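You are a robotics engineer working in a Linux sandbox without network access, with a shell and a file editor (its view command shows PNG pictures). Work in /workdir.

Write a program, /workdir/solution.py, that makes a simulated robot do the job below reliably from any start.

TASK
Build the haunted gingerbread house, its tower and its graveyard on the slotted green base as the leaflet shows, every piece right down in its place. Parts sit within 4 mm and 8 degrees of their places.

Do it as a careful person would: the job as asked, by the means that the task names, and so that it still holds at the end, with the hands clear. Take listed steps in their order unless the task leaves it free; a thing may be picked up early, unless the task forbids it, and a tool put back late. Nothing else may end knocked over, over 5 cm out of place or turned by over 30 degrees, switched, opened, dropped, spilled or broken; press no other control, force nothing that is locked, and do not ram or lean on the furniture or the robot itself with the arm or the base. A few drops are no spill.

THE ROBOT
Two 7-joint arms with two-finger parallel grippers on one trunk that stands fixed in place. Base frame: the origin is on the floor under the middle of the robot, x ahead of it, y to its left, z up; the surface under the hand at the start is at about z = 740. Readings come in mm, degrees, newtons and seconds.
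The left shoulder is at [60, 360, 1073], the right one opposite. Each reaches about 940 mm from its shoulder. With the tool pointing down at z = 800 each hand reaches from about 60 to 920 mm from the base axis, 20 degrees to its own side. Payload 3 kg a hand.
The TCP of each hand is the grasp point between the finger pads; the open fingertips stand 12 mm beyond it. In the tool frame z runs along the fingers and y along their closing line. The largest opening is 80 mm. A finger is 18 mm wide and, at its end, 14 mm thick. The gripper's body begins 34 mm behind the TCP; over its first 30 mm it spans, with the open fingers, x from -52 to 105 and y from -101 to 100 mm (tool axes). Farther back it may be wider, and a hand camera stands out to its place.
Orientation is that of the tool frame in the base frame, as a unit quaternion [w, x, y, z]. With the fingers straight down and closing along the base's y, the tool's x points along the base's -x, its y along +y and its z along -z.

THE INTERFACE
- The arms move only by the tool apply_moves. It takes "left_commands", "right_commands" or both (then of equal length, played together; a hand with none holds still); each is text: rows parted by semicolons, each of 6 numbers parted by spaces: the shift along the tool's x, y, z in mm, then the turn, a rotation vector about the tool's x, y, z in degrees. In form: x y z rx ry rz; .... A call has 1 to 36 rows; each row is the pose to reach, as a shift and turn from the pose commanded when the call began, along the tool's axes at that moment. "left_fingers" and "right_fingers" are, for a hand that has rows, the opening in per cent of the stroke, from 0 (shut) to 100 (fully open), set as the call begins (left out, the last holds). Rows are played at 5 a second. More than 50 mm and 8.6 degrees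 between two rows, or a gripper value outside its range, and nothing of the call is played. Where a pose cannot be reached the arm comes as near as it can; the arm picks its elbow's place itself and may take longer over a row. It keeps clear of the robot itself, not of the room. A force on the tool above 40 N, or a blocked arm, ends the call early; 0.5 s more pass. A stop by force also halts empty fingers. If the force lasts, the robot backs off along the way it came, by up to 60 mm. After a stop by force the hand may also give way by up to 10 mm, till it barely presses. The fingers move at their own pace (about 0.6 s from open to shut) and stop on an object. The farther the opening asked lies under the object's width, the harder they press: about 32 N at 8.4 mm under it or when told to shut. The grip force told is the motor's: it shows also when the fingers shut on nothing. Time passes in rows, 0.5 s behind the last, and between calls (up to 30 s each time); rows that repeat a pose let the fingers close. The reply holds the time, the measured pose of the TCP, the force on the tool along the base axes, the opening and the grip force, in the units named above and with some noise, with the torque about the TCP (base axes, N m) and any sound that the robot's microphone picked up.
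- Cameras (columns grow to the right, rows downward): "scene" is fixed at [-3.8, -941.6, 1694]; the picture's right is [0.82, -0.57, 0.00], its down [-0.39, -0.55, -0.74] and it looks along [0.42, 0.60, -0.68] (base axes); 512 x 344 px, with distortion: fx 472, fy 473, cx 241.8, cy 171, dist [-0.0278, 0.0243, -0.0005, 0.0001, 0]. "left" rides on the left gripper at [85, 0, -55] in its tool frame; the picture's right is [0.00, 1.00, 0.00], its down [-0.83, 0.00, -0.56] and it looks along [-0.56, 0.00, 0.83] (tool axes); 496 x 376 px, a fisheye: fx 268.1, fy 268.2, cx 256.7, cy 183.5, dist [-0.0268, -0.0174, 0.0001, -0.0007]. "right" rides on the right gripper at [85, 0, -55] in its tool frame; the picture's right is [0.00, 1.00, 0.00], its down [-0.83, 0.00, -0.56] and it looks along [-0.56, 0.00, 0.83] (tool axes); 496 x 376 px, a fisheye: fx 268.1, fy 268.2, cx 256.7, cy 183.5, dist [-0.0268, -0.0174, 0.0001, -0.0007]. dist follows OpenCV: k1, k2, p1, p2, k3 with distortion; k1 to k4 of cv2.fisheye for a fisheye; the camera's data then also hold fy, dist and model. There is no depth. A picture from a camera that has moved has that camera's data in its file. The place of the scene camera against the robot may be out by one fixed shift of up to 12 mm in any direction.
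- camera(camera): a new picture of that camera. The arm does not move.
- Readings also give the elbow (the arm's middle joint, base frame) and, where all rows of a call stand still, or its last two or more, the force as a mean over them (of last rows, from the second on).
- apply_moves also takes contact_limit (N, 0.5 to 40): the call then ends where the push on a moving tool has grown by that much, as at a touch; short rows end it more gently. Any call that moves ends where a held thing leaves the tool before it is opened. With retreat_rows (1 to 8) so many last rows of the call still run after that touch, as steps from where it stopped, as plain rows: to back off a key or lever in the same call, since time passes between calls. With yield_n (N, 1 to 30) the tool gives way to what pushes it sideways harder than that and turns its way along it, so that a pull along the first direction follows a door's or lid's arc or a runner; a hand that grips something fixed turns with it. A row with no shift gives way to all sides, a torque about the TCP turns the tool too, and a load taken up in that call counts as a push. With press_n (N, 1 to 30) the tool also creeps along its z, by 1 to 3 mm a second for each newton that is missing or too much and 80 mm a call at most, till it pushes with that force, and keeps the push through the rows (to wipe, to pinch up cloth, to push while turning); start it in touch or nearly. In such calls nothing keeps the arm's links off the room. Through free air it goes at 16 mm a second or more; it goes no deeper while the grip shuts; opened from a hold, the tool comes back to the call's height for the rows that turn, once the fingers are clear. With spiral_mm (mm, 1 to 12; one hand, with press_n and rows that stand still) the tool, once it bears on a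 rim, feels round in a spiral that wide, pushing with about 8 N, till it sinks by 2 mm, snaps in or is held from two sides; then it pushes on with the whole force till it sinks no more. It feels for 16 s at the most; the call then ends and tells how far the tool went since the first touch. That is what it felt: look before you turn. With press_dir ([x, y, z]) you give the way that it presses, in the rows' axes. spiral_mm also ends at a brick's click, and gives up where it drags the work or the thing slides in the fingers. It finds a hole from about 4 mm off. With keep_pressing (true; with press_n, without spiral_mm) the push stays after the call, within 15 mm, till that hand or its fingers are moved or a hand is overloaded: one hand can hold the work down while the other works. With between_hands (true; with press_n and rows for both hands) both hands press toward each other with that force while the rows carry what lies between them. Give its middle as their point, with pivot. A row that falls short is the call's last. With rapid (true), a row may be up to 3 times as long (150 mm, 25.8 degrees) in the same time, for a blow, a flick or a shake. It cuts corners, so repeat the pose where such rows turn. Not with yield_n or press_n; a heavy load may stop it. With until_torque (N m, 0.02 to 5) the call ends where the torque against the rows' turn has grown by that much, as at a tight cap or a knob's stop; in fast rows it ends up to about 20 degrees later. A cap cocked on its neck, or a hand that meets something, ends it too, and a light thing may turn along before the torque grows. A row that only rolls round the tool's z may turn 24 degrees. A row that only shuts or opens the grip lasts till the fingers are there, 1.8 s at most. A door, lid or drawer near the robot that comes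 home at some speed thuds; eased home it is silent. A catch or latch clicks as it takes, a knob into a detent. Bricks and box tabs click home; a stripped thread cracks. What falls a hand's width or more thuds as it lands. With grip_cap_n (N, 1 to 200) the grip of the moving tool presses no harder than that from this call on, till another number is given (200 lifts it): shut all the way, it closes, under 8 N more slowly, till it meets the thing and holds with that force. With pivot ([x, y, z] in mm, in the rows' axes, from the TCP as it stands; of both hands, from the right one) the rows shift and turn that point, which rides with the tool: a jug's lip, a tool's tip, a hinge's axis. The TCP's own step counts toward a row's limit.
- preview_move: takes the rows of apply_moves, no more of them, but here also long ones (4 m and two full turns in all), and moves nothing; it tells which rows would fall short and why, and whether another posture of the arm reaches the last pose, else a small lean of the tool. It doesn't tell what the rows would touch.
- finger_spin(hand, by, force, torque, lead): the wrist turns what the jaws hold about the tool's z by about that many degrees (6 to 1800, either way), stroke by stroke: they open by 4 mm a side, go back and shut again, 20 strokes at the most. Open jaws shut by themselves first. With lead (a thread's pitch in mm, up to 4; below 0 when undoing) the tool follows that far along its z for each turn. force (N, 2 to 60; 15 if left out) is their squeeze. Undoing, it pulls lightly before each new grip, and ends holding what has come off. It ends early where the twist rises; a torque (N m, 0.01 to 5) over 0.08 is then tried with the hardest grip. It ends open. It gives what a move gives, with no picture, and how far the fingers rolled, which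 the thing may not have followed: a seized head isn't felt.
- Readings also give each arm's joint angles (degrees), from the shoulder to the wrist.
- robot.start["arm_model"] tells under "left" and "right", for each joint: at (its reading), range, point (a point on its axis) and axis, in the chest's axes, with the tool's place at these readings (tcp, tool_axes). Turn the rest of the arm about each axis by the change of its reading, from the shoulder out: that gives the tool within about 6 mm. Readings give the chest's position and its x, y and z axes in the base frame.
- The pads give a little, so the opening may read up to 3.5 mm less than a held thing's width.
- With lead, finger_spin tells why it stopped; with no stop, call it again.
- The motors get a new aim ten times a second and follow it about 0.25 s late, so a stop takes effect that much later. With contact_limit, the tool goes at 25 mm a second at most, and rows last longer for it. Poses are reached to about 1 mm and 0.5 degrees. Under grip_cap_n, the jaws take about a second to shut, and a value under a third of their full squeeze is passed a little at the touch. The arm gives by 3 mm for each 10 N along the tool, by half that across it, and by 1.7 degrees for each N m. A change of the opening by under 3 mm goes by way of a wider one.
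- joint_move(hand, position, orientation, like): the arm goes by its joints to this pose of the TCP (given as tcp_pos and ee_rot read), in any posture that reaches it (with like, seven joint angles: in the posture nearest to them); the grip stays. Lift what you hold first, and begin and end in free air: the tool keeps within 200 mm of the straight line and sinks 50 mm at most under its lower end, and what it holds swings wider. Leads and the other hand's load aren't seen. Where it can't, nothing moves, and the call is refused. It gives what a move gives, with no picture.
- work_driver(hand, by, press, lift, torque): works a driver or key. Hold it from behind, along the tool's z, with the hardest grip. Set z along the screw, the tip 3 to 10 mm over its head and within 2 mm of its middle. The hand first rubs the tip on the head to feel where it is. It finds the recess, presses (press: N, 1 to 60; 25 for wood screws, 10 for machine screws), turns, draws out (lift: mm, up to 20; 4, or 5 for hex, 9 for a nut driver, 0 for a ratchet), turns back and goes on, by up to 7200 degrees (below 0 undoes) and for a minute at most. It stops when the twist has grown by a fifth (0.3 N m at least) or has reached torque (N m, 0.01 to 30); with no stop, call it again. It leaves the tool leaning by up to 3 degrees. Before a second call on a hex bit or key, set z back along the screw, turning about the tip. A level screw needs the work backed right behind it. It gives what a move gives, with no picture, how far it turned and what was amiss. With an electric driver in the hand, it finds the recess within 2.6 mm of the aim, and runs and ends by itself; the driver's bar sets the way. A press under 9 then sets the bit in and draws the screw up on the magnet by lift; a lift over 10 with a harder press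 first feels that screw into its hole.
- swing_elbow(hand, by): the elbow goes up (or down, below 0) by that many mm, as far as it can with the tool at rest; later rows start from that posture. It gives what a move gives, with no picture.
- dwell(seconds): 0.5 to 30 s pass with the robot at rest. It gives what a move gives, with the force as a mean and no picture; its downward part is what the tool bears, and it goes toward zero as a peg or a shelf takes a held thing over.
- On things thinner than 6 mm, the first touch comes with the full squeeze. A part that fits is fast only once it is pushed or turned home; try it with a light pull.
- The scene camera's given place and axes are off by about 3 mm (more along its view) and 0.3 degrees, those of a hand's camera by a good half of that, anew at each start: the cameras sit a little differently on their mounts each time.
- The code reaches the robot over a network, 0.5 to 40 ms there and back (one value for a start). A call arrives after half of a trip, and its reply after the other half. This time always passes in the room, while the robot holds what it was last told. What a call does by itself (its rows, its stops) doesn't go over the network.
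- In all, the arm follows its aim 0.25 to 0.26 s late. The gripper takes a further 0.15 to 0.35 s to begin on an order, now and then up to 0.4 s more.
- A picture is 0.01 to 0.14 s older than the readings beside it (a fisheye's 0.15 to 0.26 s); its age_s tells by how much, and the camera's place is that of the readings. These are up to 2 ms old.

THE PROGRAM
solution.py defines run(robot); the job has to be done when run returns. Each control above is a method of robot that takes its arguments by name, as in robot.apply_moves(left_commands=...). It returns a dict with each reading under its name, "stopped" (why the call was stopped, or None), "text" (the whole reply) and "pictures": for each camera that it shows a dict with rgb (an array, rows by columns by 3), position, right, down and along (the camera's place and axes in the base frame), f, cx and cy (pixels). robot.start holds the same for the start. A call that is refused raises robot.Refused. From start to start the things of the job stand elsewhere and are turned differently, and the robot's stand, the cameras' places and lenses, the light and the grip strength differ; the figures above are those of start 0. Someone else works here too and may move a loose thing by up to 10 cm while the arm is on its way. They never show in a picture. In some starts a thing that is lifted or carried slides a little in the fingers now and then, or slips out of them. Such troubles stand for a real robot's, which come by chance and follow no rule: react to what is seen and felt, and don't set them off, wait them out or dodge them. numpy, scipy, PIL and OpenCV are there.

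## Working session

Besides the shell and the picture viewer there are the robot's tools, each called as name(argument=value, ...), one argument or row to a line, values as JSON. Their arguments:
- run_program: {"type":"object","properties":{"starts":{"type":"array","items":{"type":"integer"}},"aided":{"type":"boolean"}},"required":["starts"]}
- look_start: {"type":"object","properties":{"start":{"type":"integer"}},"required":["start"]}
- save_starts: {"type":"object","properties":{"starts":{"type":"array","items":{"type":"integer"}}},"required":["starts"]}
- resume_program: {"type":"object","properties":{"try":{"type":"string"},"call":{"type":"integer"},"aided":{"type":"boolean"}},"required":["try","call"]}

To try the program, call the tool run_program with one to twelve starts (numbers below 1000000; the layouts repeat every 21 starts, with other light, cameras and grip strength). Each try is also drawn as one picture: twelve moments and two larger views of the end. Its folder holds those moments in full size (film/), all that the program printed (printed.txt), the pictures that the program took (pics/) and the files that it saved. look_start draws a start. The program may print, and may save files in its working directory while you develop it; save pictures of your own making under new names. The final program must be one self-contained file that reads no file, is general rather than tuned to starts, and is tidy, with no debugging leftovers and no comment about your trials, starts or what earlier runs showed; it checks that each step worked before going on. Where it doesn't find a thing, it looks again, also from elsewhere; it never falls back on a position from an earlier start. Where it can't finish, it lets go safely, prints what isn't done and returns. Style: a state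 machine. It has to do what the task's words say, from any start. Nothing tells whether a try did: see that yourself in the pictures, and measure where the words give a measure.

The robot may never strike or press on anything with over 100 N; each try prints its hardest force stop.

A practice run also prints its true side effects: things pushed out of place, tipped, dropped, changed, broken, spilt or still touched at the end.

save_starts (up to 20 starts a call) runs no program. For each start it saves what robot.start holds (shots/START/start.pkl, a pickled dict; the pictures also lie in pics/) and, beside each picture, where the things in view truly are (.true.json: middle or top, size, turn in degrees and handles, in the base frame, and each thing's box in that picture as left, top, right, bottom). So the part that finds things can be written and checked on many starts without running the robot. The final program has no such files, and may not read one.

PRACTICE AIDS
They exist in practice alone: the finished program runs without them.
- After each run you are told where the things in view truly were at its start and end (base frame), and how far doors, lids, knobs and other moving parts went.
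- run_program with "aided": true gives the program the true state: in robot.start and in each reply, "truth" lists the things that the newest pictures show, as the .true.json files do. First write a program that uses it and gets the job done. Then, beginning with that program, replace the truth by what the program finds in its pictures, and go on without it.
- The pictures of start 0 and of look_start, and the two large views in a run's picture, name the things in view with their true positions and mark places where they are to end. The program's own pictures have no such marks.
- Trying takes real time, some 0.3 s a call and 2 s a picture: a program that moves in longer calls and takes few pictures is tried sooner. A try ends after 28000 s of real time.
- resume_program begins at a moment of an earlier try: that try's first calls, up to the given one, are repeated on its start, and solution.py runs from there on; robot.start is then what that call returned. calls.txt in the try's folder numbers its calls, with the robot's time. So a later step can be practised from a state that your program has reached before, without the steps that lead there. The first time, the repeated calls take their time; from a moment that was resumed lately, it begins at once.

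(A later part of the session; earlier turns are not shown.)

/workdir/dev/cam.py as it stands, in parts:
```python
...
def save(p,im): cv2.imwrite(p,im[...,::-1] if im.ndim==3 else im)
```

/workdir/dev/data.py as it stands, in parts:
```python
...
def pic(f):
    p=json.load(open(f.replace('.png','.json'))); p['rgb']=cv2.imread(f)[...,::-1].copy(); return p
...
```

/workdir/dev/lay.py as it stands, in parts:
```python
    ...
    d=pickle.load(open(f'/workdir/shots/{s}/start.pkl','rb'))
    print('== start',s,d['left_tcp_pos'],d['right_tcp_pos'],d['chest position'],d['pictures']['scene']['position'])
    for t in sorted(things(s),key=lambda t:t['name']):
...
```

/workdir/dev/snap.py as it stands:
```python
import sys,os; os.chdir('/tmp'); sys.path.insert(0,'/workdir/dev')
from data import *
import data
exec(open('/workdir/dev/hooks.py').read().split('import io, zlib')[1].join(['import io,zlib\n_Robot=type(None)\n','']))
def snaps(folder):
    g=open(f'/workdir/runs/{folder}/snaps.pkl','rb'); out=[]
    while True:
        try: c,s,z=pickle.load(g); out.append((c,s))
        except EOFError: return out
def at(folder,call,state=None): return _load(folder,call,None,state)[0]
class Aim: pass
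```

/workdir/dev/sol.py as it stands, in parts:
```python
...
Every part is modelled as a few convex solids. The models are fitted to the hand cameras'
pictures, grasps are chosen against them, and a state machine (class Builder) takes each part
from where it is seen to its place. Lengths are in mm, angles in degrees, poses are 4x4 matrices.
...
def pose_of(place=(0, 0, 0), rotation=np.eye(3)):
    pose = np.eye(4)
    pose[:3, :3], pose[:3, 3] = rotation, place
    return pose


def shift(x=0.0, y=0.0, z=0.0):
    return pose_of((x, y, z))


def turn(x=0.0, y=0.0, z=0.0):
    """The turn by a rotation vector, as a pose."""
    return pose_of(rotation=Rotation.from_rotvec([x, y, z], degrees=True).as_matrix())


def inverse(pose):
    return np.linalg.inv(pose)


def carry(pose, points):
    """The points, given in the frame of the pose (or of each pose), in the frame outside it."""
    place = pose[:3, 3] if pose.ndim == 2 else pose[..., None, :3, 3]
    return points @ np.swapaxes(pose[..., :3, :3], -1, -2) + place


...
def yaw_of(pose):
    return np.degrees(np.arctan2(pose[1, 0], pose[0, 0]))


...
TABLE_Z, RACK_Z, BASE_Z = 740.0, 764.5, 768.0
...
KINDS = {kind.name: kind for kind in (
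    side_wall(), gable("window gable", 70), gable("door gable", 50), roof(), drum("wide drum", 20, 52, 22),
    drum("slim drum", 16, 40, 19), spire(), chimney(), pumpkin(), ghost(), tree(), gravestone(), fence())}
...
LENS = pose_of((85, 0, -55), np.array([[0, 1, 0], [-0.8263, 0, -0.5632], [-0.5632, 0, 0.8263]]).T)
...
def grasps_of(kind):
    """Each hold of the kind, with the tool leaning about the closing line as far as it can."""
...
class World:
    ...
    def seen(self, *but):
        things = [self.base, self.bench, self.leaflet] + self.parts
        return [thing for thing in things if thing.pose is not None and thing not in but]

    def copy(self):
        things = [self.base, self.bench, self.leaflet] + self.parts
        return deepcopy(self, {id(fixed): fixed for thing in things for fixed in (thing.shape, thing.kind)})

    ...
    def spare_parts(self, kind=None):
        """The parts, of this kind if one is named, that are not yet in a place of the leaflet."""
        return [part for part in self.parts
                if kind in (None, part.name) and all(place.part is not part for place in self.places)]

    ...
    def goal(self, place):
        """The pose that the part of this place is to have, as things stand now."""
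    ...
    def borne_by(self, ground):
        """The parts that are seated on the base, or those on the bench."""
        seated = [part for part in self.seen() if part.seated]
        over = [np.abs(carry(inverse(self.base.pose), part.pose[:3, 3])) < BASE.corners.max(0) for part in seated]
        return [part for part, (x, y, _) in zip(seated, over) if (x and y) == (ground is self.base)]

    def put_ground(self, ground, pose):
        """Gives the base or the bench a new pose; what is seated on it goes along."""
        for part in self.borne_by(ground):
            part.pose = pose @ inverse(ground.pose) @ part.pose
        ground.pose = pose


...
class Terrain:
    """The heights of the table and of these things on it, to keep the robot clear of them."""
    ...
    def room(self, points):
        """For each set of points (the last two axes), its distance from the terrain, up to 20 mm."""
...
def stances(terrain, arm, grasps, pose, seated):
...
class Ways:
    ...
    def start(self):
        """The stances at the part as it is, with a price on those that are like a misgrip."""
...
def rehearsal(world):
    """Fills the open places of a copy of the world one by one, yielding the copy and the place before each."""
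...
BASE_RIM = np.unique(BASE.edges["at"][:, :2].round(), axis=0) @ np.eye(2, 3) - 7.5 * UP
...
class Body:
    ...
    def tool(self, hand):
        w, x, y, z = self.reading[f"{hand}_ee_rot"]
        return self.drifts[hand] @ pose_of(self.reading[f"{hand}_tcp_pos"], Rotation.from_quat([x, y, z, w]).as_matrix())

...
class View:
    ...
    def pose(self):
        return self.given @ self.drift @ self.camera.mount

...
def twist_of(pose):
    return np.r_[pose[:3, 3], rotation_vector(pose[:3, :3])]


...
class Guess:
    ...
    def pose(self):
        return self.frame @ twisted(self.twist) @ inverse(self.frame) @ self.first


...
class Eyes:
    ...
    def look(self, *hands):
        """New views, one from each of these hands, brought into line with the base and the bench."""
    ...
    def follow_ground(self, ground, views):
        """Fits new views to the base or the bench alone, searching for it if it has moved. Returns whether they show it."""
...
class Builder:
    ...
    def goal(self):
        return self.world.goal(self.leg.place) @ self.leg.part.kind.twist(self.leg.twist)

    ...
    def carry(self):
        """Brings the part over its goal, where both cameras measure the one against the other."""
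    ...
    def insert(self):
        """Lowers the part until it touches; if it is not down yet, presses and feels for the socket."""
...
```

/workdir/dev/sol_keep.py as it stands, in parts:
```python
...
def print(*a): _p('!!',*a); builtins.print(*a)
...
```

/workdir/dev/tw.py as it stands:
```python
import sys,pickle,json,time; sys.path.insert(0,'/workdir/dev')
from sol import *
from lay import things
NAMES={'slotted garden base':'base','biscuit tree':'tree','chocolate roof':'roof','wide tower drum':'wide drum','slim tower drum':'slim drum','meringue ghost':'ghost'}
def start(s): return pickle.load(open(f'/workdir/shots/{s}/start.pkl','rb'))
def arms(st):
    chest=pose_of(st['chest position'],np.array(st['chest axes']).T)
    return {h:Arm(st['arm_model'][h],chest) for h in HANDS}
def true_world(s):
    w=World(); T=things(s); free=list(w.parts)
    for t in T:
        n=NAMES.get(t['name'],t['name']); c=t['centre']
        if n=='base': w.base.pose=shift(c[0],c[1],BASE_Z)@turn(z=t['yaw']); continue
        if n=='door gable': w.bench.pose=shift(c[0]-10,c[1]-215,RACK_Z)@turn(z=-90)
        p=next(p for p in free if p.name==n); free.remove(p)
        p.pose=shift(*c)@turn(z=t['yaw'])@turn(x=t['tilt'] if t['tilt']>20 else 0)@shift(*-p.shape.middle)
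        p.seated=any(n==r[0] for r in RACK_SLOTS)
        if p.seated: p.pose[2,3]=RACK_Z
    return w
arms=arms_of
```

resume_program(
  try="026_start150",
  call=156,
  aided=true,
)

```text
start 150: the program ran to its end; ended at 316 s after 60 calls; force stops 0; side effects: hh side is still touched; picture: runs/028_start150/film.png
truly, at the start (base frame, mm): slotted garden base middle [800.0, -47.0, 760.0], turned 3.0 degrees; door gable middle [790.0, 123.0, 813.0], turned -90.0 degrees; window gable middle [880.0, 123.0, 813.0], turned -90.0 degrees; side wall middle [735.0, 123.0, 789.0], turned -90.0 degrees; side wall middle [790.0, 228.0, 789.0], turned -90.0 degrees; biscuit tree middle [880.0, 228.0, 805.0], turned -90.0 degrees; fence middle [680.0, 123.0, 775.0], turned -90.0 degrees; fence middle [735.0, 228.0, 775.0], turned -90.0 degrees; gravestone middle [668.0, -287.0, 778.0], turned -90.0 degrees; gravestone middle [668.0, -345.0, 778.0], turned -90.0 degrees; gravestone middle [668.0, -403.0, 778.0], turned -90.0 degrees; chocolate roof middle [816.0, -518.0, 783.0], turned 97.0 degrees; chimney middle [769.0, -210.0, 769.0], turned -126.0 degrees; wide tower drum middle [940.0, -236.0, 783.0], turned 133.0 degrees; slim tower drum middle [715.0, -522.0, 756.0], turned -180.0 degrees; spire middle [854.0, -247.0, 781.0], turned 153.0 degrees
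truly, at the end (base frame, mm): slotted garden base middle [724.0, -97.0, 760.0], turned -16.0 degrees; door gable middle [790.0, 123.0, 813.0], turned -90.0 degrees; window gable middle [880.0, 123.0, 813.0], turned -90.0 degrees; side wall middle [671.0, -133.0, 800.0], turned -166.0 degrees; side wall middle [790.0, 228.0, 789.0], turned -90.0 degrees; biscuit tree middle [880.0, 228.0, 805.0], turned -90.0 degrees; fence middle [680.0, 123.0, 775.0], turned -90.0 degrees; gravestone middle [668.0, -287.0, 778.0], turned -90.0 degrees; gravestone middle [668.0, -345.0, 778.0], turned -90.0 degrees; gravestone middle [668.0, -403.0, 778.0], turned -90.0 degrees; chocolate roof middle [816.0, -518.0, 783.0], turned 97.0 degrees; chimney middle [719.0, -427.0, 773.0], turned -90.0 degrees; wide tower drum middle [940.0, -236.0, 783.0], turned 133.0 degrees; slim tower drum middle [715.0, -522.0, 756.0], turned -180.0 degrees; spire middle [854.0, -247.0, 781.0], turned 153.0 degrees; meringue ghost middle [641.0, -508.0, 752.0], turned -20.0 degrees
753.0, -56.0, 795.0], -97.0, 17)] None
15 [1.8, -1.7, 0.8] [-0.14, 0.03, 0.66] 60.8 want [714.0, -82.0] -16 [('slot', [735.0, -89.0, 760.0], -10.0, 0), ('side', [747.0, -61.0, 795.0], -101.0, 19)] None
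18 [1.8, -1.1, 0.2] [-0.06, 0.04, 0.54] 60.8 want [704.0, -80.0] -20 [('slot', [731.0, -92.0, 760.0], -12.0, 0), ('side', [742.0, -63.0, 796.0], -104.0, 24)] None
21 [1.9, -1.4, -0.1] [-0.11, -0.04, 0.49] 60.8 want [695.0, -81.0] -26 [('slot', [725.0, -97.0, 760.0], -15.0, 0), ('side', [736.0, -67.0, 797.0], -108.0, 27)] None
24 [2.7, 1.3, 2.5] [-0.05, -0.22, 0.06] 60.9 want [687.0, -80.0] -31 [('slot', [725.0, -97.0, 760.0], -16.0, 0), ('side', [729.0, -71.0, 799.0], -113.0, 31)] None
27 [0.5, 0.6, 3.3] [-0.01, -0.19, 0.0] 60.9 want [676.0, -79.0] -35 [('slot', [725.0, -97.0, 760.0], -16.0, 0), ('side', [721.0, -75.0, 799.0], -116.0, 36)] None
30 [2.0, 1.0, 1.2] [0.01, -0.14, 0.01] 60.9 want [668.0, -81.0] -40 [('slot', [725.0, -97.0, 760.0], -16.0, 0), ('side', [714.0, -81.0, 799.0], -121.0, 36)] None
33 [-0.4, 0.7, 4.5] [-0.02, -0.23, 0.02] 60.9 want [660.0, -81.0] -45 [('slot', [725.0, -97.0, 760.0], -16.0, 0), ('side', [706.0, -85.0, 799.0], -126.0, 36)] None
36 [0.4, -0.3, 3.2] [-0.06, -0.1, -0.02] 60.9 want [650.0, -80.0] -51 [('slot', [724.0, -97.0, 760.0], -16.0, 0), ('side', [695.0, -88.0, 799.0], -132.0, 36)] None
39 [-0.4, 0.1, 1.4] [-0.01, -0.02, 0.03] 60.9 want [641.0, -84.0] -55 [('slot', [724.0, -97.0, 760.0], -16.0, 0), ('side', [685.0, -95.0, 799.0], -136.0, 36)] None
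42 [0.3, 0.3, -1.6] [-0.01, 0.0, -0.02] 60.9 want [639.0, -93.0] -61 [('slot', [724.0, -97.0, 760.0], -16.0, 0), ('side', [682.0, -108.0, 799.0], -141.0, 36)] None
45 [-0.5, -0.2, -0.4] [0.01, 0.02, 0.02] 60.9 want [639.0, -98.0] -65 [('slot', [724.0, -97.0, 760.0], -16.0, 0), ('side', [681.0, -117.0, 799.0], -146.0, 36)] None
48 [0.4, -1.1, -0.3] [0.01, -0.02, 0.02] 60.9 want [638.0, -102.0] -70 [('slot', [724.0, -97.0, 760.0], -16.0, 0), ('side', [678.0, -124.0, 800.0], -151.0, 36)] None
51 [-1.2, 0.2, 0.3] [0.01, 0.0, 0.0] 60.9 want [639.0, -101.0] -75 [('slot', [724.0, -97.0, 760.0], -16.0, 0), ('side', [677.0, -127.0, 799.0], -156.0, 36)] None
54 [-0.3, -0.4, 0.6] [-0.01, -0.01, -0.03] 60.9 want [638.0, -103.0] -80 [('slot', [724.0, -97.0, 760.0], -16.0, 0), ('side', [674.0, -131.0, 799.0], -161.0, 37)] None
57 [-0.4, 0.7, -0.3] [-0.03, 0.01, 0.02] 60.9 want [638.0, -102.0] -85 [('slot', [724.0, -97.0, 760.0], -16.0, 0), ('side', [671.0, -133.0, 800.0], -166.0, 37)] None
```

```bash
cd /workdir; head -6 runs/028_start150/printed.txt
```

```text
0 [3.5, 4.2, 1.4] [0.14, -0.18, 0.1] 60.4 want [777.0, -55.0] 3 [('slot', [788.0, -55.0, 760.0], 4.0, 0), ('side', [797.0, -25.0, 794.0], -86.0, 12)] None
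3 [2.6, 1.6, 0.6] [0.15, -0.12, 0.1] 60.4 want [758.0, -66.0] 3 [('slot', [770.0, -66.0, 760.0], 4.0, 0), ('side', [779.0, -36.0, 794.0], -86.0, 12)] None
6 [2.5, 0.9, 0.2] [0.03, -0.08, 0.2] 60.4 want [740.0, -76.0] -1 [('slot', [753.0, -77.0, 760.0], 0.0, 0), ('side', [763.0, -47.0, 795.0], -90.0, 13)] None
9 [3.2, -0.1, 0.9] [-0.06, -0.09, 0.59] 60.7 want [732.0, -80.0] -5 [('slot', [747.0, -83.0, 760.0], -3.0, 0), ('side', [758.0, -53.0, 795.0], -94.0, 15)] None
12 [2.7, 0.0, 1.5] [-0.13, -0.05, 0.7] 60.8 want [723.0, -80.0] -10 [('slot', [742.0, -85.0, 760.0], -6.0, 0), ('side', [753.0, -56.0, 795.0], -97.0, 17)] None
15 [1.8, -1.7, 0.8] [-0.14, 0.03, 0.66] 60.8 want [714.0, -82.0] -16 [('slot', [735.0, -89.0, 760.0], -10.0, 0), ('side', [747.0, -61.0, 795.0], -101.0, 19)] None
```

```bash
cd /workdir/dev; export OMP_NUM_THREADS=1; cat mc.py; cat > /tmp/b1.py <<'E'
import sys; sys.path.insert(0,'/workdir/dev')
from mc import *
def costs(world,arms):
    world=world.copy(); out=[]
    for part in world.spare_parts(): part.pose=None
    for later,place in rehearsal(world):
        t,g=Terrain(later.seen()),grasps_of(KINDS[place.kind])
        out.append(min(stances(t,a,g,later.goal(place),True).put_cost.min() for a in arms.values()))
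    return out
for s in map(int,sys.argv[1:]):
    w=world(s); A=arms(start(s)); p0=w.base.pose.copy(); B=inverse(w.bench.pose)
    print(s,'bench',w.bench.pose[:2,3].round(),'base',p0[:2,3].round(),round(yaw_of(p0)),'in bench',(B@p0)[:2,3].round())
    for dx in (0,40,70,100,130):
        w.base.pose=shift(-dx)@p0
        print('  ',dx,' '.join('%4.1f'%c for c in costs(w,A)),flush=True)
E
(python /tmp/b1.py 3 19 > /tmp/o1 2>&1 & python /tmp/b1.py 16 > /tmp/o2 2>&1; wait); cat /tmp/o1 /tmp/o2
```

```text
from p2 import *
class Fake:
    def __init__(s,w,A): s.world,s.arms,s.loads,s.j=w,A,{h:None for h in HANDS},{h:A[h].home for h in HANDS}
    def joints(s,h): return s.j[h]
def chain(w,A,pl):
    out=[]; b=Fake(w,A)
    for n in range(4):
        l=best_leg(w,A,pl)
        if l is None:
            p=w.spare_parts(pl.kind)[0]; return out+['**NONE pick %.1f'%Ways(w,A,p).pick_cost()]
        out.append(f"{l.hand[0]}{l.cost:.0f}")
        for m in range(4):
            if l.place.on!='air': break
            b.loads[l.hand]=l.part,inverse(l.grasp); b.j[l.hand]=l.joints
            l=WaysOn(b,l,[]).first_leg(pl)
            if l is None: return out+['**NOMEET']
            if l.next:
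                l.part.pose=w.goal(l.place); l.part.stopovers+=1
                a=angle_between(l.grasp[:3,2],l.next.grasp[:3,2])
                out.append(f"air{carry(inverse(w.bench.pose),l.part.middle).round().astype(int).tolist()}a{a:.0f}".replace(' ','')); l=l.next
            else: out.append(f"{l.hand[0]}{l.cost:.0f}")
        do(w,l)
        if l.place is pl and heading_costs(l.part)[l.twist]<10: pl.part=l.part; return out
        out[-1]+='>'+l.place.on; l.part.stopovers+=1
    return out+['**LOOP']
def staged_world(s,k):
    w=world(s); A=arms(start(s))
    if s in(3,16,19): w.put_ground(w.base,w.bench.pose@shift(0,min(-15,700-w.bench.pose[0,3]),BASE_Z-RACK_Z))
    for pl in w.places[:k]:
        p=w.spare_parts(pl.kind)[0]; p.pose=w.goal(pl); p.seated=True; p.doubt=0; pl.part=p
    return w,A
if __name__=='__main__':
  for seed in range(int(sys.argv[1]),int(sys.argv[2])):
    rng=np.random.default_rng(seed); s=int(rng.integers(21)); k=seed%17 if len(sys.argv)<4 else int(rng.choice(eval(sys.argv[3])))
    w,A=staged_world(s,k); pl=w.places[k]; p=w.spare_parts(pl.kind)[0]; t0=time.time()
    for q in w.spare_parts(pl.kind)[1:]: q.pose=None
    T=Terrain(w.seen(p)); a,b=p.middle,w.goal(pl)[:3,3]
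    rests=p.kind.rests[1:] if p.kind.peg else p.kind.rests
    for _ in range(3000):
        tilt=rng.choice(rests); m=a+rng.uniform()*(b-a)+rng.normal(0,40,3)
        pose=w.laid_down(p.shape,shift(*m)@turn(z=rng.uniform(0,360))@turn(x=tilt)@shift(*-p.shape.middle))
        pts=carry(pose,p.shape.skin); f=w.floor(pts)
        if np.ptp(f)==0 and (pts[:,2]-T.heights(pts)).min()>-0.5: break
    p.pose,p.seated,p.doubt,p.faced=pose,False,1,(rng.uniform()<.5)*1.0
    print(seed,'L',s,p.name,tilt,carry(inverse(w.bench.pose),p.middle).round().astype(int),*chain(w,A,pl),f'{time.time()-t0:.0f}s',flush=True)
3 bench [781. -91.] base [800. -46.] 3 in bench [-45.  19.]
   0  0.2  0.0  0.0  0.0  0.1  inf  2.2  1.5  0.0  1.5  0.3  0.0  4.8  inf  inf  0.4  inf
   40  0.1  0.0  0.0  0.0  0.0  inf  1.0  0.9  0.0  1.5  0.3  0.0  0.5  inf  inf  0.4  1.7
   70  0.0  0.0  0.0  0.0  0.0  inf  0.1  0.1  0.0  1.5  0.3  0.0  0.5  inf  inf  0.4  0.5
   100  0.0  0.0  0.0  0.0  0.0  0.8  0.1  0.1  0.0  1.5  0.3  0.0  0.5  inf  inf  0.5  0.4
   130  0.0  0.0  0.0  0.0  0.0  0.2  0.0  0.1  0.0  1.5  0.4  0.0  0.5  inf  inf  0.5  0.4
19 bench [729. -42.] base [709. -33.] -16 in bench [ -9. -20.]
   0  0.0  0.0  0.0  0.0  0.0  inf  0.1  0.1  0.0  1.5  0.3  0.0  0.6  inf  inf  0.4  0.4
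   40  0.0  0.0  0.0  0.0  0.0  0.2  0.0  0.1  0.0  1.4  0.4  0.0  0.6  inf  1.4  0.5  0.4
   70  0.0  0.0  0.0  0.0  0.0  0.1  0.0  0.1  0.0  1.4  0.5  0.0  0.7  inf  0.6  0.6  0.4
   100  0.0  0.0  0.0  0.0  0.0  0.1  0.0  0.1  0.0  1.4  0.5  0.0  0.5  inf  0.3  0.6  0.4
   130  0.0  0.0  0.0  0.0  0.0  0.1  0.0  0.1  0.0  1.4  0.6  0.0  0.5  inf  0.3  0.6  0.4
16 bench [731.  59.] base [786. 111.] 1 in bench [-52.  55.]
   0  0.0  0.0  0.0  0.0  0.0  inf  0.1  0.3  0.0  1.4  0.4  0.0  inf  inf  inf  0.4  inf
   40  0.0  0.0  0.0  0.0  0.0  0.2  0.1  0.2  0.0  1.4  0.4  0.0  1.5  inf  inf  0.4  inf
   70  0.0  0.0  0.0  0.0  0.0  0.1  0.0  0.2  0.0  1.3  0.4  0.0  0.6  inf  inf  0.4  1.4
   100  0.0  0.0  0.0  0.0  0.0  0.1  0.0  0.1  0.0  1.3  0.4  0.0  0.5  inf  inf  0.4  0.6
   130  0.0  0.0  0.0  0.0  0.0  0.1  0.0  0.1  0.0  1.3  0.4  0.0  0.5  inf  2.3  0.4  0.4
```

```bash
cd /workdir/dev; export OMP_NUM_THREADS=1; cat > /tmp/b2.py <<'E'
import sys; sys.path.insert(0,'/workdir/dev')
from mc import *
def costs(world,arms):
    world=world.copy(); out=[]
    for part in world.spare_parts(): part.pose=None
    for n,(later,place) in enumerate(rehearsal(world)):
        if n not in (5,12,13,14,16): continue
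        t,g=Terrain(later.seen()),grasps_of(KINDS[place.kind])
        out.append(min(stances(t,a,g,later.goal(place),True).put_cost.min() for a in arms.values()))
    return out
for s in map(int,sys.argv[1:]):
    w=world(s); A=arms(start(s))
    T=Terrain([w.bench]+w.borne_by(w.bench))
    for yaw in (62,52,42,30,0):
      for x in (720,690,660):
        Y=x-w.bench.pose[0,3]
        rs=[T.room(carry(w.bench.pose@shift(X,Y,3.5)@turn(z=yaw),BASE_RIM)) for X in range(-30,31,3)]
        X=-30+3*int(np.argmax(rs))
        w.base.pose=w.bench.pose@shift(X,Y,3.5)@turn(z=yaw)
        print(s,'yaw',yaw,'x',x,'X,Y',X,round(Y),'room',max(rs),' '.join('%4.1f'%c for c in costs(w,A)),flush=True)
E
(python /tmp/b2.py 3 19 > /tmp/o1 2>&1 & python /tmp/b2.py 16 > /tmp/o2 2>&1; wait); cat /tmp/o1 /tmp/o2
```

```text
3 yaw 62 x 720 X,Y -15 -61 room 8.746338102150503  0.9  1.0  inf  2.2  0.4
3 yaw 62 x 690 X,Y -30 -91 room 8.746374799927366  0.2  1.5  inf  1.2  0.4
3 yaw 62 x 660 X,Y -30 -121 room 8.746370873417277  0.1  1.3  inf  0.2  0.4
3 yaw 52 x 720 X,Y 0 -61 room 7.0  0.3  1.7  inf  1.0  0.4
3 yaw 52 x 690 X,Y -12 -91 room 8.746291354900336  0.1  2.2  inf  0.3  0.4
3 yaw 52 x 660 X,Y -30 -121 room 8.746336177534545  0.1  0.5  inf  0.2  0.4
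3 yaw 42 x 720 X,Y 0 -61 room 0.0  0.1  2.4  inf  0.2  0.4
3 yaw 42 x 690 X,Y 0 -91 room 0.0  0.1  1.0  inf  0.2  0.4
3 yaw 42 x 660 X,Y -12 -121 room 8.746265368403328  0.1  0.5  3.3  0.2  0.4
3 yaw 30 x 720 X,Y -9 -61 room -3.752867483582463  0.1  0.6  3.4  0.3  0.4
3 yaw 30 x 690 X,Y -9 -91 room -3.752871410092439  0.1  0.5  3.3  0.3  0.4
3 yaw 30 x 660 X,Y -12 -121 room -3.7528637544536423  0.1  0.5  3.3  0.3  0.4
3 yaw 0 x 720 X,Y -9 -61 room 8.746308993362504  0.1  0.5  3.4  0.3  0.4
3 yaw 0 x 690 X,Y -9 -91 room 8.746305590387237  0.1  0.5  3.4  0.3  0.4
3 yaw 0 x 660 X,Y -9 -121 room 8.746306375689187  0.1  0.6  3.4  0.3  0.4
19 yaw 62 x 720 X,Y -9 -9 room 8.747159896595576  3.7  1.0  inf  inf  0.4
19 yaw 62 x 690 X,Y -9 -39 room 8.747163292757705  0.3  1.3  inf  1.3  0.4
19 yaw 62 x 660 X,Y -21 -69 room 8.747199870543454  0.1  0.5  inf  0.3  0.4
19 yaw 52 x 720 X,Y 3 -9 room 8.747097808398735  1.5  1.7  inf  1.3  0.4
19 yaw 52 x 690 X,Y 0 -39 room 7.0  0.2  0.6  inf  0.3  0.4
19 yaw 52 x 660 X,Y 0 -69 room 7.0  0.1  0.5  inf  0.2  0.4
19 yaw 42 x 720 X,Y 0 -9 room 0.0  0.4  0.6  inf  0.3  0.4
19 yaw 42 x 690 X,Y 0 -39 room 0.0  0.1  0.5  inf  0.2  0.4
19 yaw 42 x 660 X,Y 0 -69 room 0.0  0.1  0.5  3.3  0.2  0.4
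19 yaw 30 x 720 X,Y -18 -9 room -3.751990159513184  0.1  0.5  3.5  0.2  0.4
19 yaw 30 x 690 X,Y -27 -39 room -3.751983938654348  0.1  0.5  3.3  0.2  0.4
19 yaw 30 x 660 X,Y -27 -69 room -3.7519805424922197  0.1  0.5  3.3  0.2  0.4
19 yaw 0 x 720 X,Y -12 -9 room 8.747176309655742  0.1  0.7  3.4  0.3  0.4
19 yaw 0 x 690 X,Y -12 -39 room 8.74717970581787  0.1  0.9  3.4  0.3  0.4
19 yaw 0 x 660 X,Y -12 -69 room 8.74718310198  0.1  1.0  3.5  0.3  0.4
16 yaw 62 x 720 X,Y -6 -11 room 8.747996187148829  1.0  0.5  inf  inf  0.4
16 yaw 62 x 690 X,Y -6 -41 room 8.747994565906083  0.2  0.5  inf  inf  0.4
16 yaw 62 x 660 X,Y -21 -71 room 8.747997235773937  0.2  0.5  inf  1.8  0.4
16 yaw 52 x 720 X,Y 3 -11 room 8.747988885690688  3.6  0.5  inf  inf  0.4
16 yaw 52 x 690 X,Y 0 -41 room 5.0  0.2  0.5  inf  1.4  0.4
16 yaw 52 x 660 X,Y 0 -71 room 7.0  0.2  0.5  inf  0.3  0.4
16 yaw 42 x 720 X,Y 0 -11 room 0.0  1.5  0.5  inf  1.5  0.4
16 yaw 42 x 690 X,Y -9 -41 room -3.7519237523465563  0.2  0.5  inf  0.3  0.4
16 yaw 42 x 660 X,Y -9 -71 room -3.7519253735893017  0.1  0.5  4.6  0.3  0.4
16 yaw 30 x 720 X,Y -9 -11 room -3.7519208895006386  0.8  0.5  4.9  0.3  0.4
16 yaw 30 x 690 X,Y -15 -41 room -3.751922502843513  0.2  0.5  3.3  0.3  0.4
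16 yaw 30 x 660 X,Y -9 -71 room -3.7519241319861294  0.1  0.5  3.3  0.3  0.4
16 yaw 0 x 720 X,Y -9 -11 room 8.74798912680103  0.1  0.9  3.4  0.3  0.4
16 yaw 0 x 690 X,Y -9 -41 room 8.747987505558285  0.0  1.2  3.4  0.2  0.4
16 yaw 0 x 660 X,Y -9 -71 room 8.74798588431554  0.1  1.4  3.5  0.2  0.4
```

```bash
cd /workdir/dev; export OMP_NUM_THREADS=1; ls ../runs/028_start150/pics | head -8; cat data.py | head -40; python - <<'E'
from PIL import Image
import glob
fs=sorted(glob.glob('/workdir/runs/028_start150/pics/*right.png'))
fs=[fs[i] for i in (1,3,5,7,9,11)]
W=Image.new('RGB',(496*3,376*2))
for i,f in enumerate(fs): W.paste(Image.open(f),(496*(i%3),376*(i//3)))
W.save('/workdir/dev/a.png'); print(fs)
E
```

```text
187_scene.json
187_scene.png
188_right.json
188_right.png
190_scene.json
190_scene.png
191_right.json
191_right.png
from tw import *
import glob
def pic(f):
    p=json.load(open(f.replace('.png','.json'))); p['rgb']=cv2.imread(f)[...,::-1].copy(); return p
def survey(s):
    d=glob.glob(f'/workdir/runs/01[23]_start{s}')[0]
    cams={h:Camera() for h in HANDS}; V=[]
    for f in sorted(glob.glob(d+'/pics/*.png')):
        if 'scene' in f: continue
        h=f.split('_')[-1][:-4]; p=pic(f)
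        T=pose_of(p['position'],np.array([p['right'],p['down'],p['along']]).T)@inverse(LENS)
        v=View(p,cams[h],[(gripper_shape(80),T)]); v.file=f; v.hand=h; V.append(v)
    return V
def labels(v,w,step=2):
    "solid colour id per pixel, thing index"
    g=np.stack(np.meshgrid(np.arange(0,496,step),np.arange(0,376,step)),-1); rays=v.rays(g.reshape(-1,2).astype(float))
    depth=np.where(rays[:,2]<0,(TABLE_Z-v.eye[2])/np.minimum(rays[:,2],-1e-6),np.inf)
    P=carry(inverse(w.bench.pose),v.eye+rays*np.minimum(depth,5000)[:,None]); lab=np.where((np.abs(P[:,0])<520)&(P[:,1]>-195)&(P[:,1]<185),PALE,-1)
    for t in w.seen():
        e,r=carry(inverse(t.pose),v.eye),rays@t.pose[:3,:3]
        near=np.nonzero(np.linalg.norm(np.cross(r,t.shape.middle-e),axis=1)<t.shape.radius)[0]
        if not len(near): continue
        for so in t.shape.solids:
            d=so.entry(e,r[near]); m=d<depth[near]; depth[near[m]]=d[m]; lab[near[m]]=so.colour if not getattr(t,'skip',0) else -1
    for sh,T in v.grippers: lab[sh.entry(T,v.eye,rays)<depth]=-1
    lab[np.linalg.norm(g.reshape(-1,2)-v.centre,axis=1)>245]=-1
    return lab.reshape(g.shape[:2])

def rays(v,pixels):
    flat=(pixels-v.centre)/v.focal; angle=bent=np.maximum(np.linalg.norm(flat,axis=-1,keepdims=True),1e-9)
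    for _ in range(8): angle=np.minimum(bent/np.polyval(v.bend,angle**2),1.4)
    return np.concatenate([flat/bent*np.sin(angle),np.cos(angle)],-1)@v.pose[:3,:3].T
View.rays=rays
COL=np.array([(100,100,100),(80,140,255),(230,190,120),(0,160,0),(130,60,0),(160,0,200),(255,120,0),(220,0,0),(0,70,70),(70,0,40),(255,255,0),(0,0,60)],np.float32)
def classes(v): return np.einsum('cij,ck->ijk',v.chances,COL).clip(0,255).astype(np.uint8)
def overlay(v,things,k=1,box=None,others=None):
    im=(255*(v.rgb/255)**.75).astype(np.uint8); x0,y0,x1,y1=box or (0,0,496,376)
    im=cv2.warpAffine(im,np.array([[k,0,-k*x0],[0,k,-k*y0]],float),(int(k*(x1-x0)),int(k*(y1-y0))),flags=cv2.INTER_CUBIC)
    for t in things:
        e,px,o=visible_outline(v,t.shape,t.pose,[a for a in (others or things) if a is not t])
['/workdir/runs/028_start150/pics/191_right.png', '/workdir/runs/028_start150/pics/197_right.png', '/workdir/runs/028_start150/pics/203_right.png', '/workdir/runs/028_start150/pics/209_right.png', '/workdir/runs/028_start150/pics/215_right.png', '/workdir/runs/028_start150/pics/221_right.png']
```

View /workdir/dev/a.png

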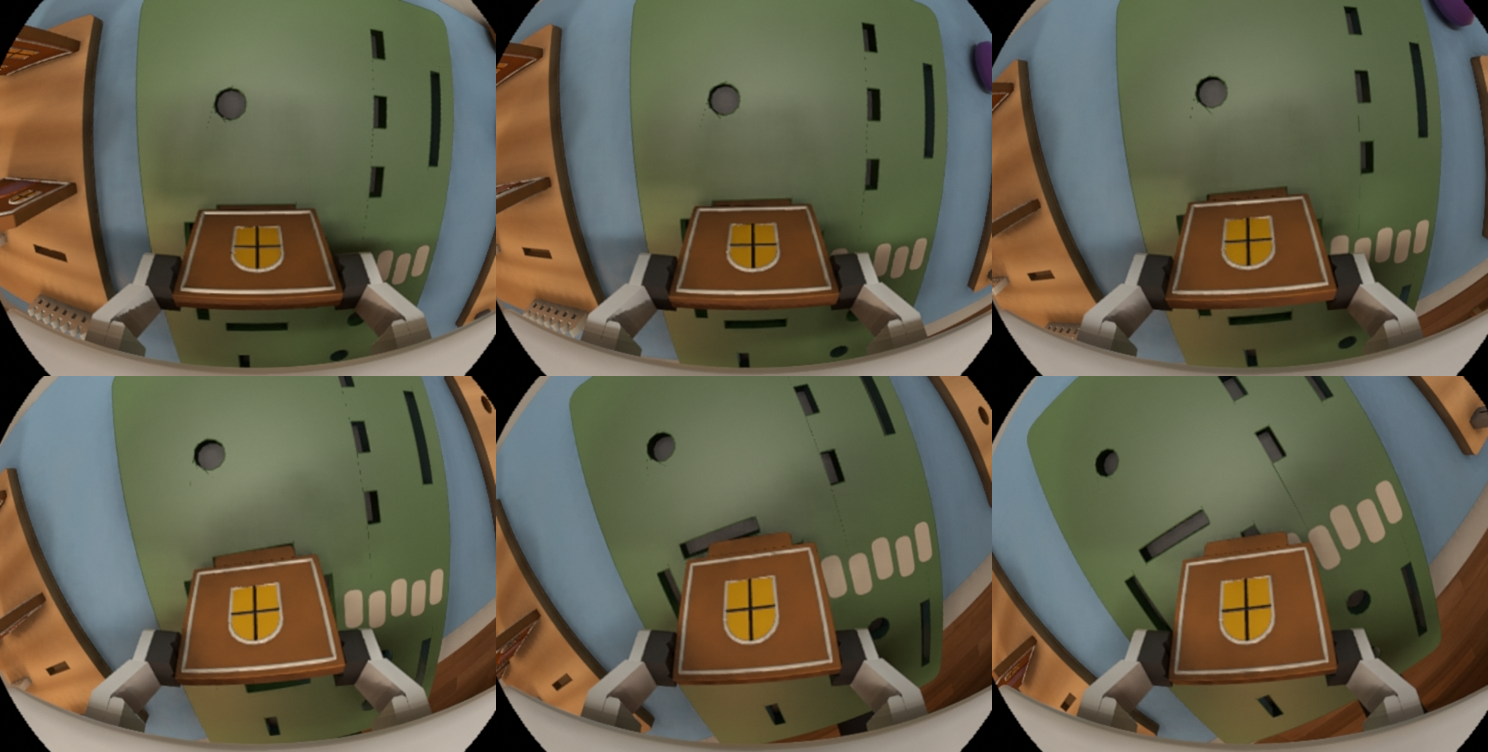

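```bash
cd /workdir/dev; export OMP_NUM_THREADS=1; cat > /tmp/d1.py <<'E'
import sys; sys.path.insert(0,'/workdir/dev')
from snap import *
np.set_printoptions(precision=1,suppress=True,linewidth=170)
fs=sorted(glob.glob('/workdir/runs/028_start150/pics/*right.png'))
L=open('/workdir/runs/028_start150/printed.txt').read().splitlines()
for i,f in enumerate(fs[:10]):
    b=at('026_start150',156,'DRAW'); w=b.world; body=b.body
    handle=inverse(w.base.pose)@body.tool('right')
    p=pic(f); T=pose_of(p['position'],np.array([p['right'],p['down'],p['along']]).T)@inverse(LENS)
    q=Rotation.from_matrix(T[:3,:3]).as_quat()
    r=dict(body.reading); r['right_tcp_pos']=T[:3,3]; r['right_ee_rot']=q[[3,0,1,2]]
    class R:
        def dwell(s,**k): return r
        def camera(s,camera): return {'pictures':{camera:p}}
    body.robot=R(); body.reading=r
    reached=body.tool('right')@inverse(handle); g=shift(*reached[:2,3],BASE_Z)@turn(z=yaw_of(reached)); w.put_ground(w.base,g)
    t0=time.time(); ok=b.eyes.follow_ground(w.base,b.eyes.look('right'))
    print(i,ok,'guess',g[:2,3],round(yaw_of(g)),'fit',w.base.pose[:2,3],round(yaw_of(w.base.pose),1),'true',L[i].split("'slot',")[1][:28],'drift',twist_of(inverse(T)@body.drifts['right']@T),'%.1fs'%(time.time()-t0))
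E
python /tmp/d1.py
```

```text
0 True guess [777.1 -55.7] 3 fit [788.9 -55.5] 3.5 true  [788.0, -55.0, 760.0], 4.0, drift [-0.3  0.   0.9 -0.   0.2 -0. ] 0.2s
1 True guess [758.4 -66.7] 3 fit [770.9 -66.4] 3.8 true  [770.0, -66.0, 760.0], 4.0, drift [-0.2 -0.1  1.2  0.   0.3  0. ] 0.1s
2 True guess [740.1 -76.4] -1 fit [753.5 -77.2] -0.2 true  [753.0, -77.0, 760.0], 0.0, drift [-0.3 -0.1  1.1  0.   0.2  0. ] 0.1s
3 True guess [731.9 -81.1] -5 fit [747.4 -83.2] -3.3 true  [747.0, -83.0, 760.0], -3.0 drift [-0.3 -0.   0.9  0.   0.1  0. ] 0.1s
4 True guess [722.9 -80.5] -10 fit [734.3 -84.2] -6.3 true  [742.0, -85.0, 760.0], -6.0 drift [-0.4 -0.1  1.   0.1  0.1  0. ] 0.1s
5 False guess [713.3 -82.3] -16 fit [789.1 -99.8] -10.3 true  [735.0, -89.0, 760.0], -10. drift [-0.3 -0.1  0.9  0.   0.1  0. ] 0.2s
6 False guess [703.8 -81.1] -21 fit [ 782.8 -104.6] -12.5 true  [731.0, -92.0, 760.0], -12. drift [-0.1 -0.1  1.1  0.   0.1  0. ] 0.2s
7 False guess [694.9 -81.2] -26 fit [688.3 -87.2] -15.6 true  [725.0, -97.0, 760.0], -15. drift [-0.2 -0.3  1.1  0.1  0.1  0. ] 0.2s
8 False guess [686.9 -80.4] -31 fit [686.8 -76.7] -33.9 true  [725.0, -97.0, 760.0], -16. drift [-1.2  0.   3.5  0.   0.1  0. ] 0.2s
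9 False guess [676.3 -79.9] -35 fit [682.3 -75.1] -36.2 true  [725.0, -97.0, 760.0], -16. drift [-1.3  0.1  3.6  0.   0.   0. ] 0.2s
```

```bash
cd /workdir/dev; grep -n "press\|spiral" ../runs/026_start155/dbg.txt | cut -c1-20 | tr '\n' ' '; echo; awk '/\] plan/{p=$0} /press|spiral/{if(p)print p; p=""; print} /release|measure_load|measure_seat/{if(!p)print}' ../runs/026_start155/dbg.txt | cut -c1-150 | head -50; echo; awk '/\] plan/{p=$0} /press|spiral/{if(p)print p; p=""; print} /release|measure_load|measure_seat/{if(!p)print}' ../runs/026_start160/dbg.txt | cut -c1-150 | head -40
```

```text
66:      stop: None  67:      stop: None  107:      stop: None 108:      stop: None 165:      stop: None 166:      stop: None 
[259s c127 p31 cpu0.8] plan window gable left cost 0.0 w7 lean 0 -> base window gable step 2
      stop: None F [0.6, -0.2, -0.9] press []
      stop: None F [-0.5, -5.7, 7.5] spiral [[-0.1, -1.1, -0.6]]
    release [2.3, 1.2, -0.4, 0.4, -0.7, -1.6] F [-0.5, -5.7, 7.5] gap 6.6 lean 1
    measure_seat window gable p36 True [-1.8, -2.3, 0.4, -0.9, 0.7, 0.8] e0.65 n1140 w0.98 
[394s c215 p46 cpu2.2] plan wide drum right cost 0.1 w40 lean 0 -> base wide drum step 5
      stop: None F [-1.3, -1.1, 0.7] press []
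      stop: None F [5.1, -8.5, 8.4] spiral [[-3.7, -2.0, -0.2]]
    release [-2.7, -4.5, -0.0, -0.1, -0.9, 1.0] F [5.1, -8.5, 8.4] gap 39.7 lean 0
    measure_seat wide drum p51 True [2.0, 3.0, -0.0, 0.1, 0.8, 0.5] e0.67 n425 w1.08 faced 44.1
[600s c337 p66 cpu2.4] plan pumpkin right cost 2.3 w29 lean 45 -> base pumpkin step 7
      stop: None F [0.0, 0.3, 0.3] press []
      stop: None F [-1.1, -0.8, 0.3] press []
    release [0.2, 0.2, 0.8, 0.1, -0.0, -0.3] F [-1.1, -0.8, 0.3] gap 27.6 lean 46
    measure_seat pumpkin p71 True [0.0, -0.3, -0.8, -0.1, 0.1, 0.3] e0.83 n240 w1.08 faced 1.4

[163s c72 p21 cpu4.5] plan side wall right cost 0.2 w61 lean 0 -> base side wall step 2
      stop: None F [-2.4, -1.5, 5.7] press []
      stop: stopped in row 1 (right hand): it sank and bears again, or is held fro F [0.2, -0.9, 1.1] spiral [[-0.9, -0.8, -8.1]]
    release [-0.2, 0.7, -1.1, 1.3, -0.3, -0.2] F [0.2, -0.9, 1.1] gap 60.6 lean 0
    measure_seat side wall p26 True [0.0, -1.0, 0.8, -1.5, 0.0, -0.3] e0.72 n1053 w1.01 
[403s c223 p46 cpu2.0] plan wide drum right cost 0.3 w40 lean 0 -> base wide drum step 5
      stop: None F [-1.2, -2.6, 1.1] press []
      stop: None F [1.5, 3.4, 5.0] spiral [[-1.0, -4.2, 0.0]]
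    release [1.7, 2.8, 0.7, -0.2, 0.5, -0.2] F [1.5, 3.4, 5.0] gap 39.3 lean 1
    measure_seat wide drum p51 True [-1.6, -2.3, -0.6, 0.4, -0.7, 1.7] e0.78 n433 w1.10 faced 29.7
[981s c531 p95 cpu1.9] plan gravestone right cost 1.0 w26 lean 30 -> base gravestone step 8
      stop: None F [-1.2, -0.3, 7.1] press []
      stop: None F [-1.5, -1.7, 9.2] press []
    release [0.2, -1.0, 2.2, -0.0, 0.1, 0.3] F [-1.5, -1.7, 9.2] gap 25.2 lean 28
    measure_seat gravestone p98 True [-0.4, 1.4, -2.2, 0.1, -0.1, 0.2] e0.92 n117 w0.88 
[1331s c707 p123 cpu1.2] plan fence left cost 0.8 w73 lean 0 -> base fence step 9
      stop: None F [-1.2, 0.4, 0.1] press []
      stop: None F [-1.4, -0.5, 1.0] press []
    release [-0.6, -0.2, -0.2, -0.1, 0.3, 0.2] F [-1.4, -0.5, 1.0] gap 72.3 lean 0
    measure_seat fence p128 True [-0.0, 0.0, 0.3, -0.2, -0.3, -0.1] e0.72 n511 w0.84 
```

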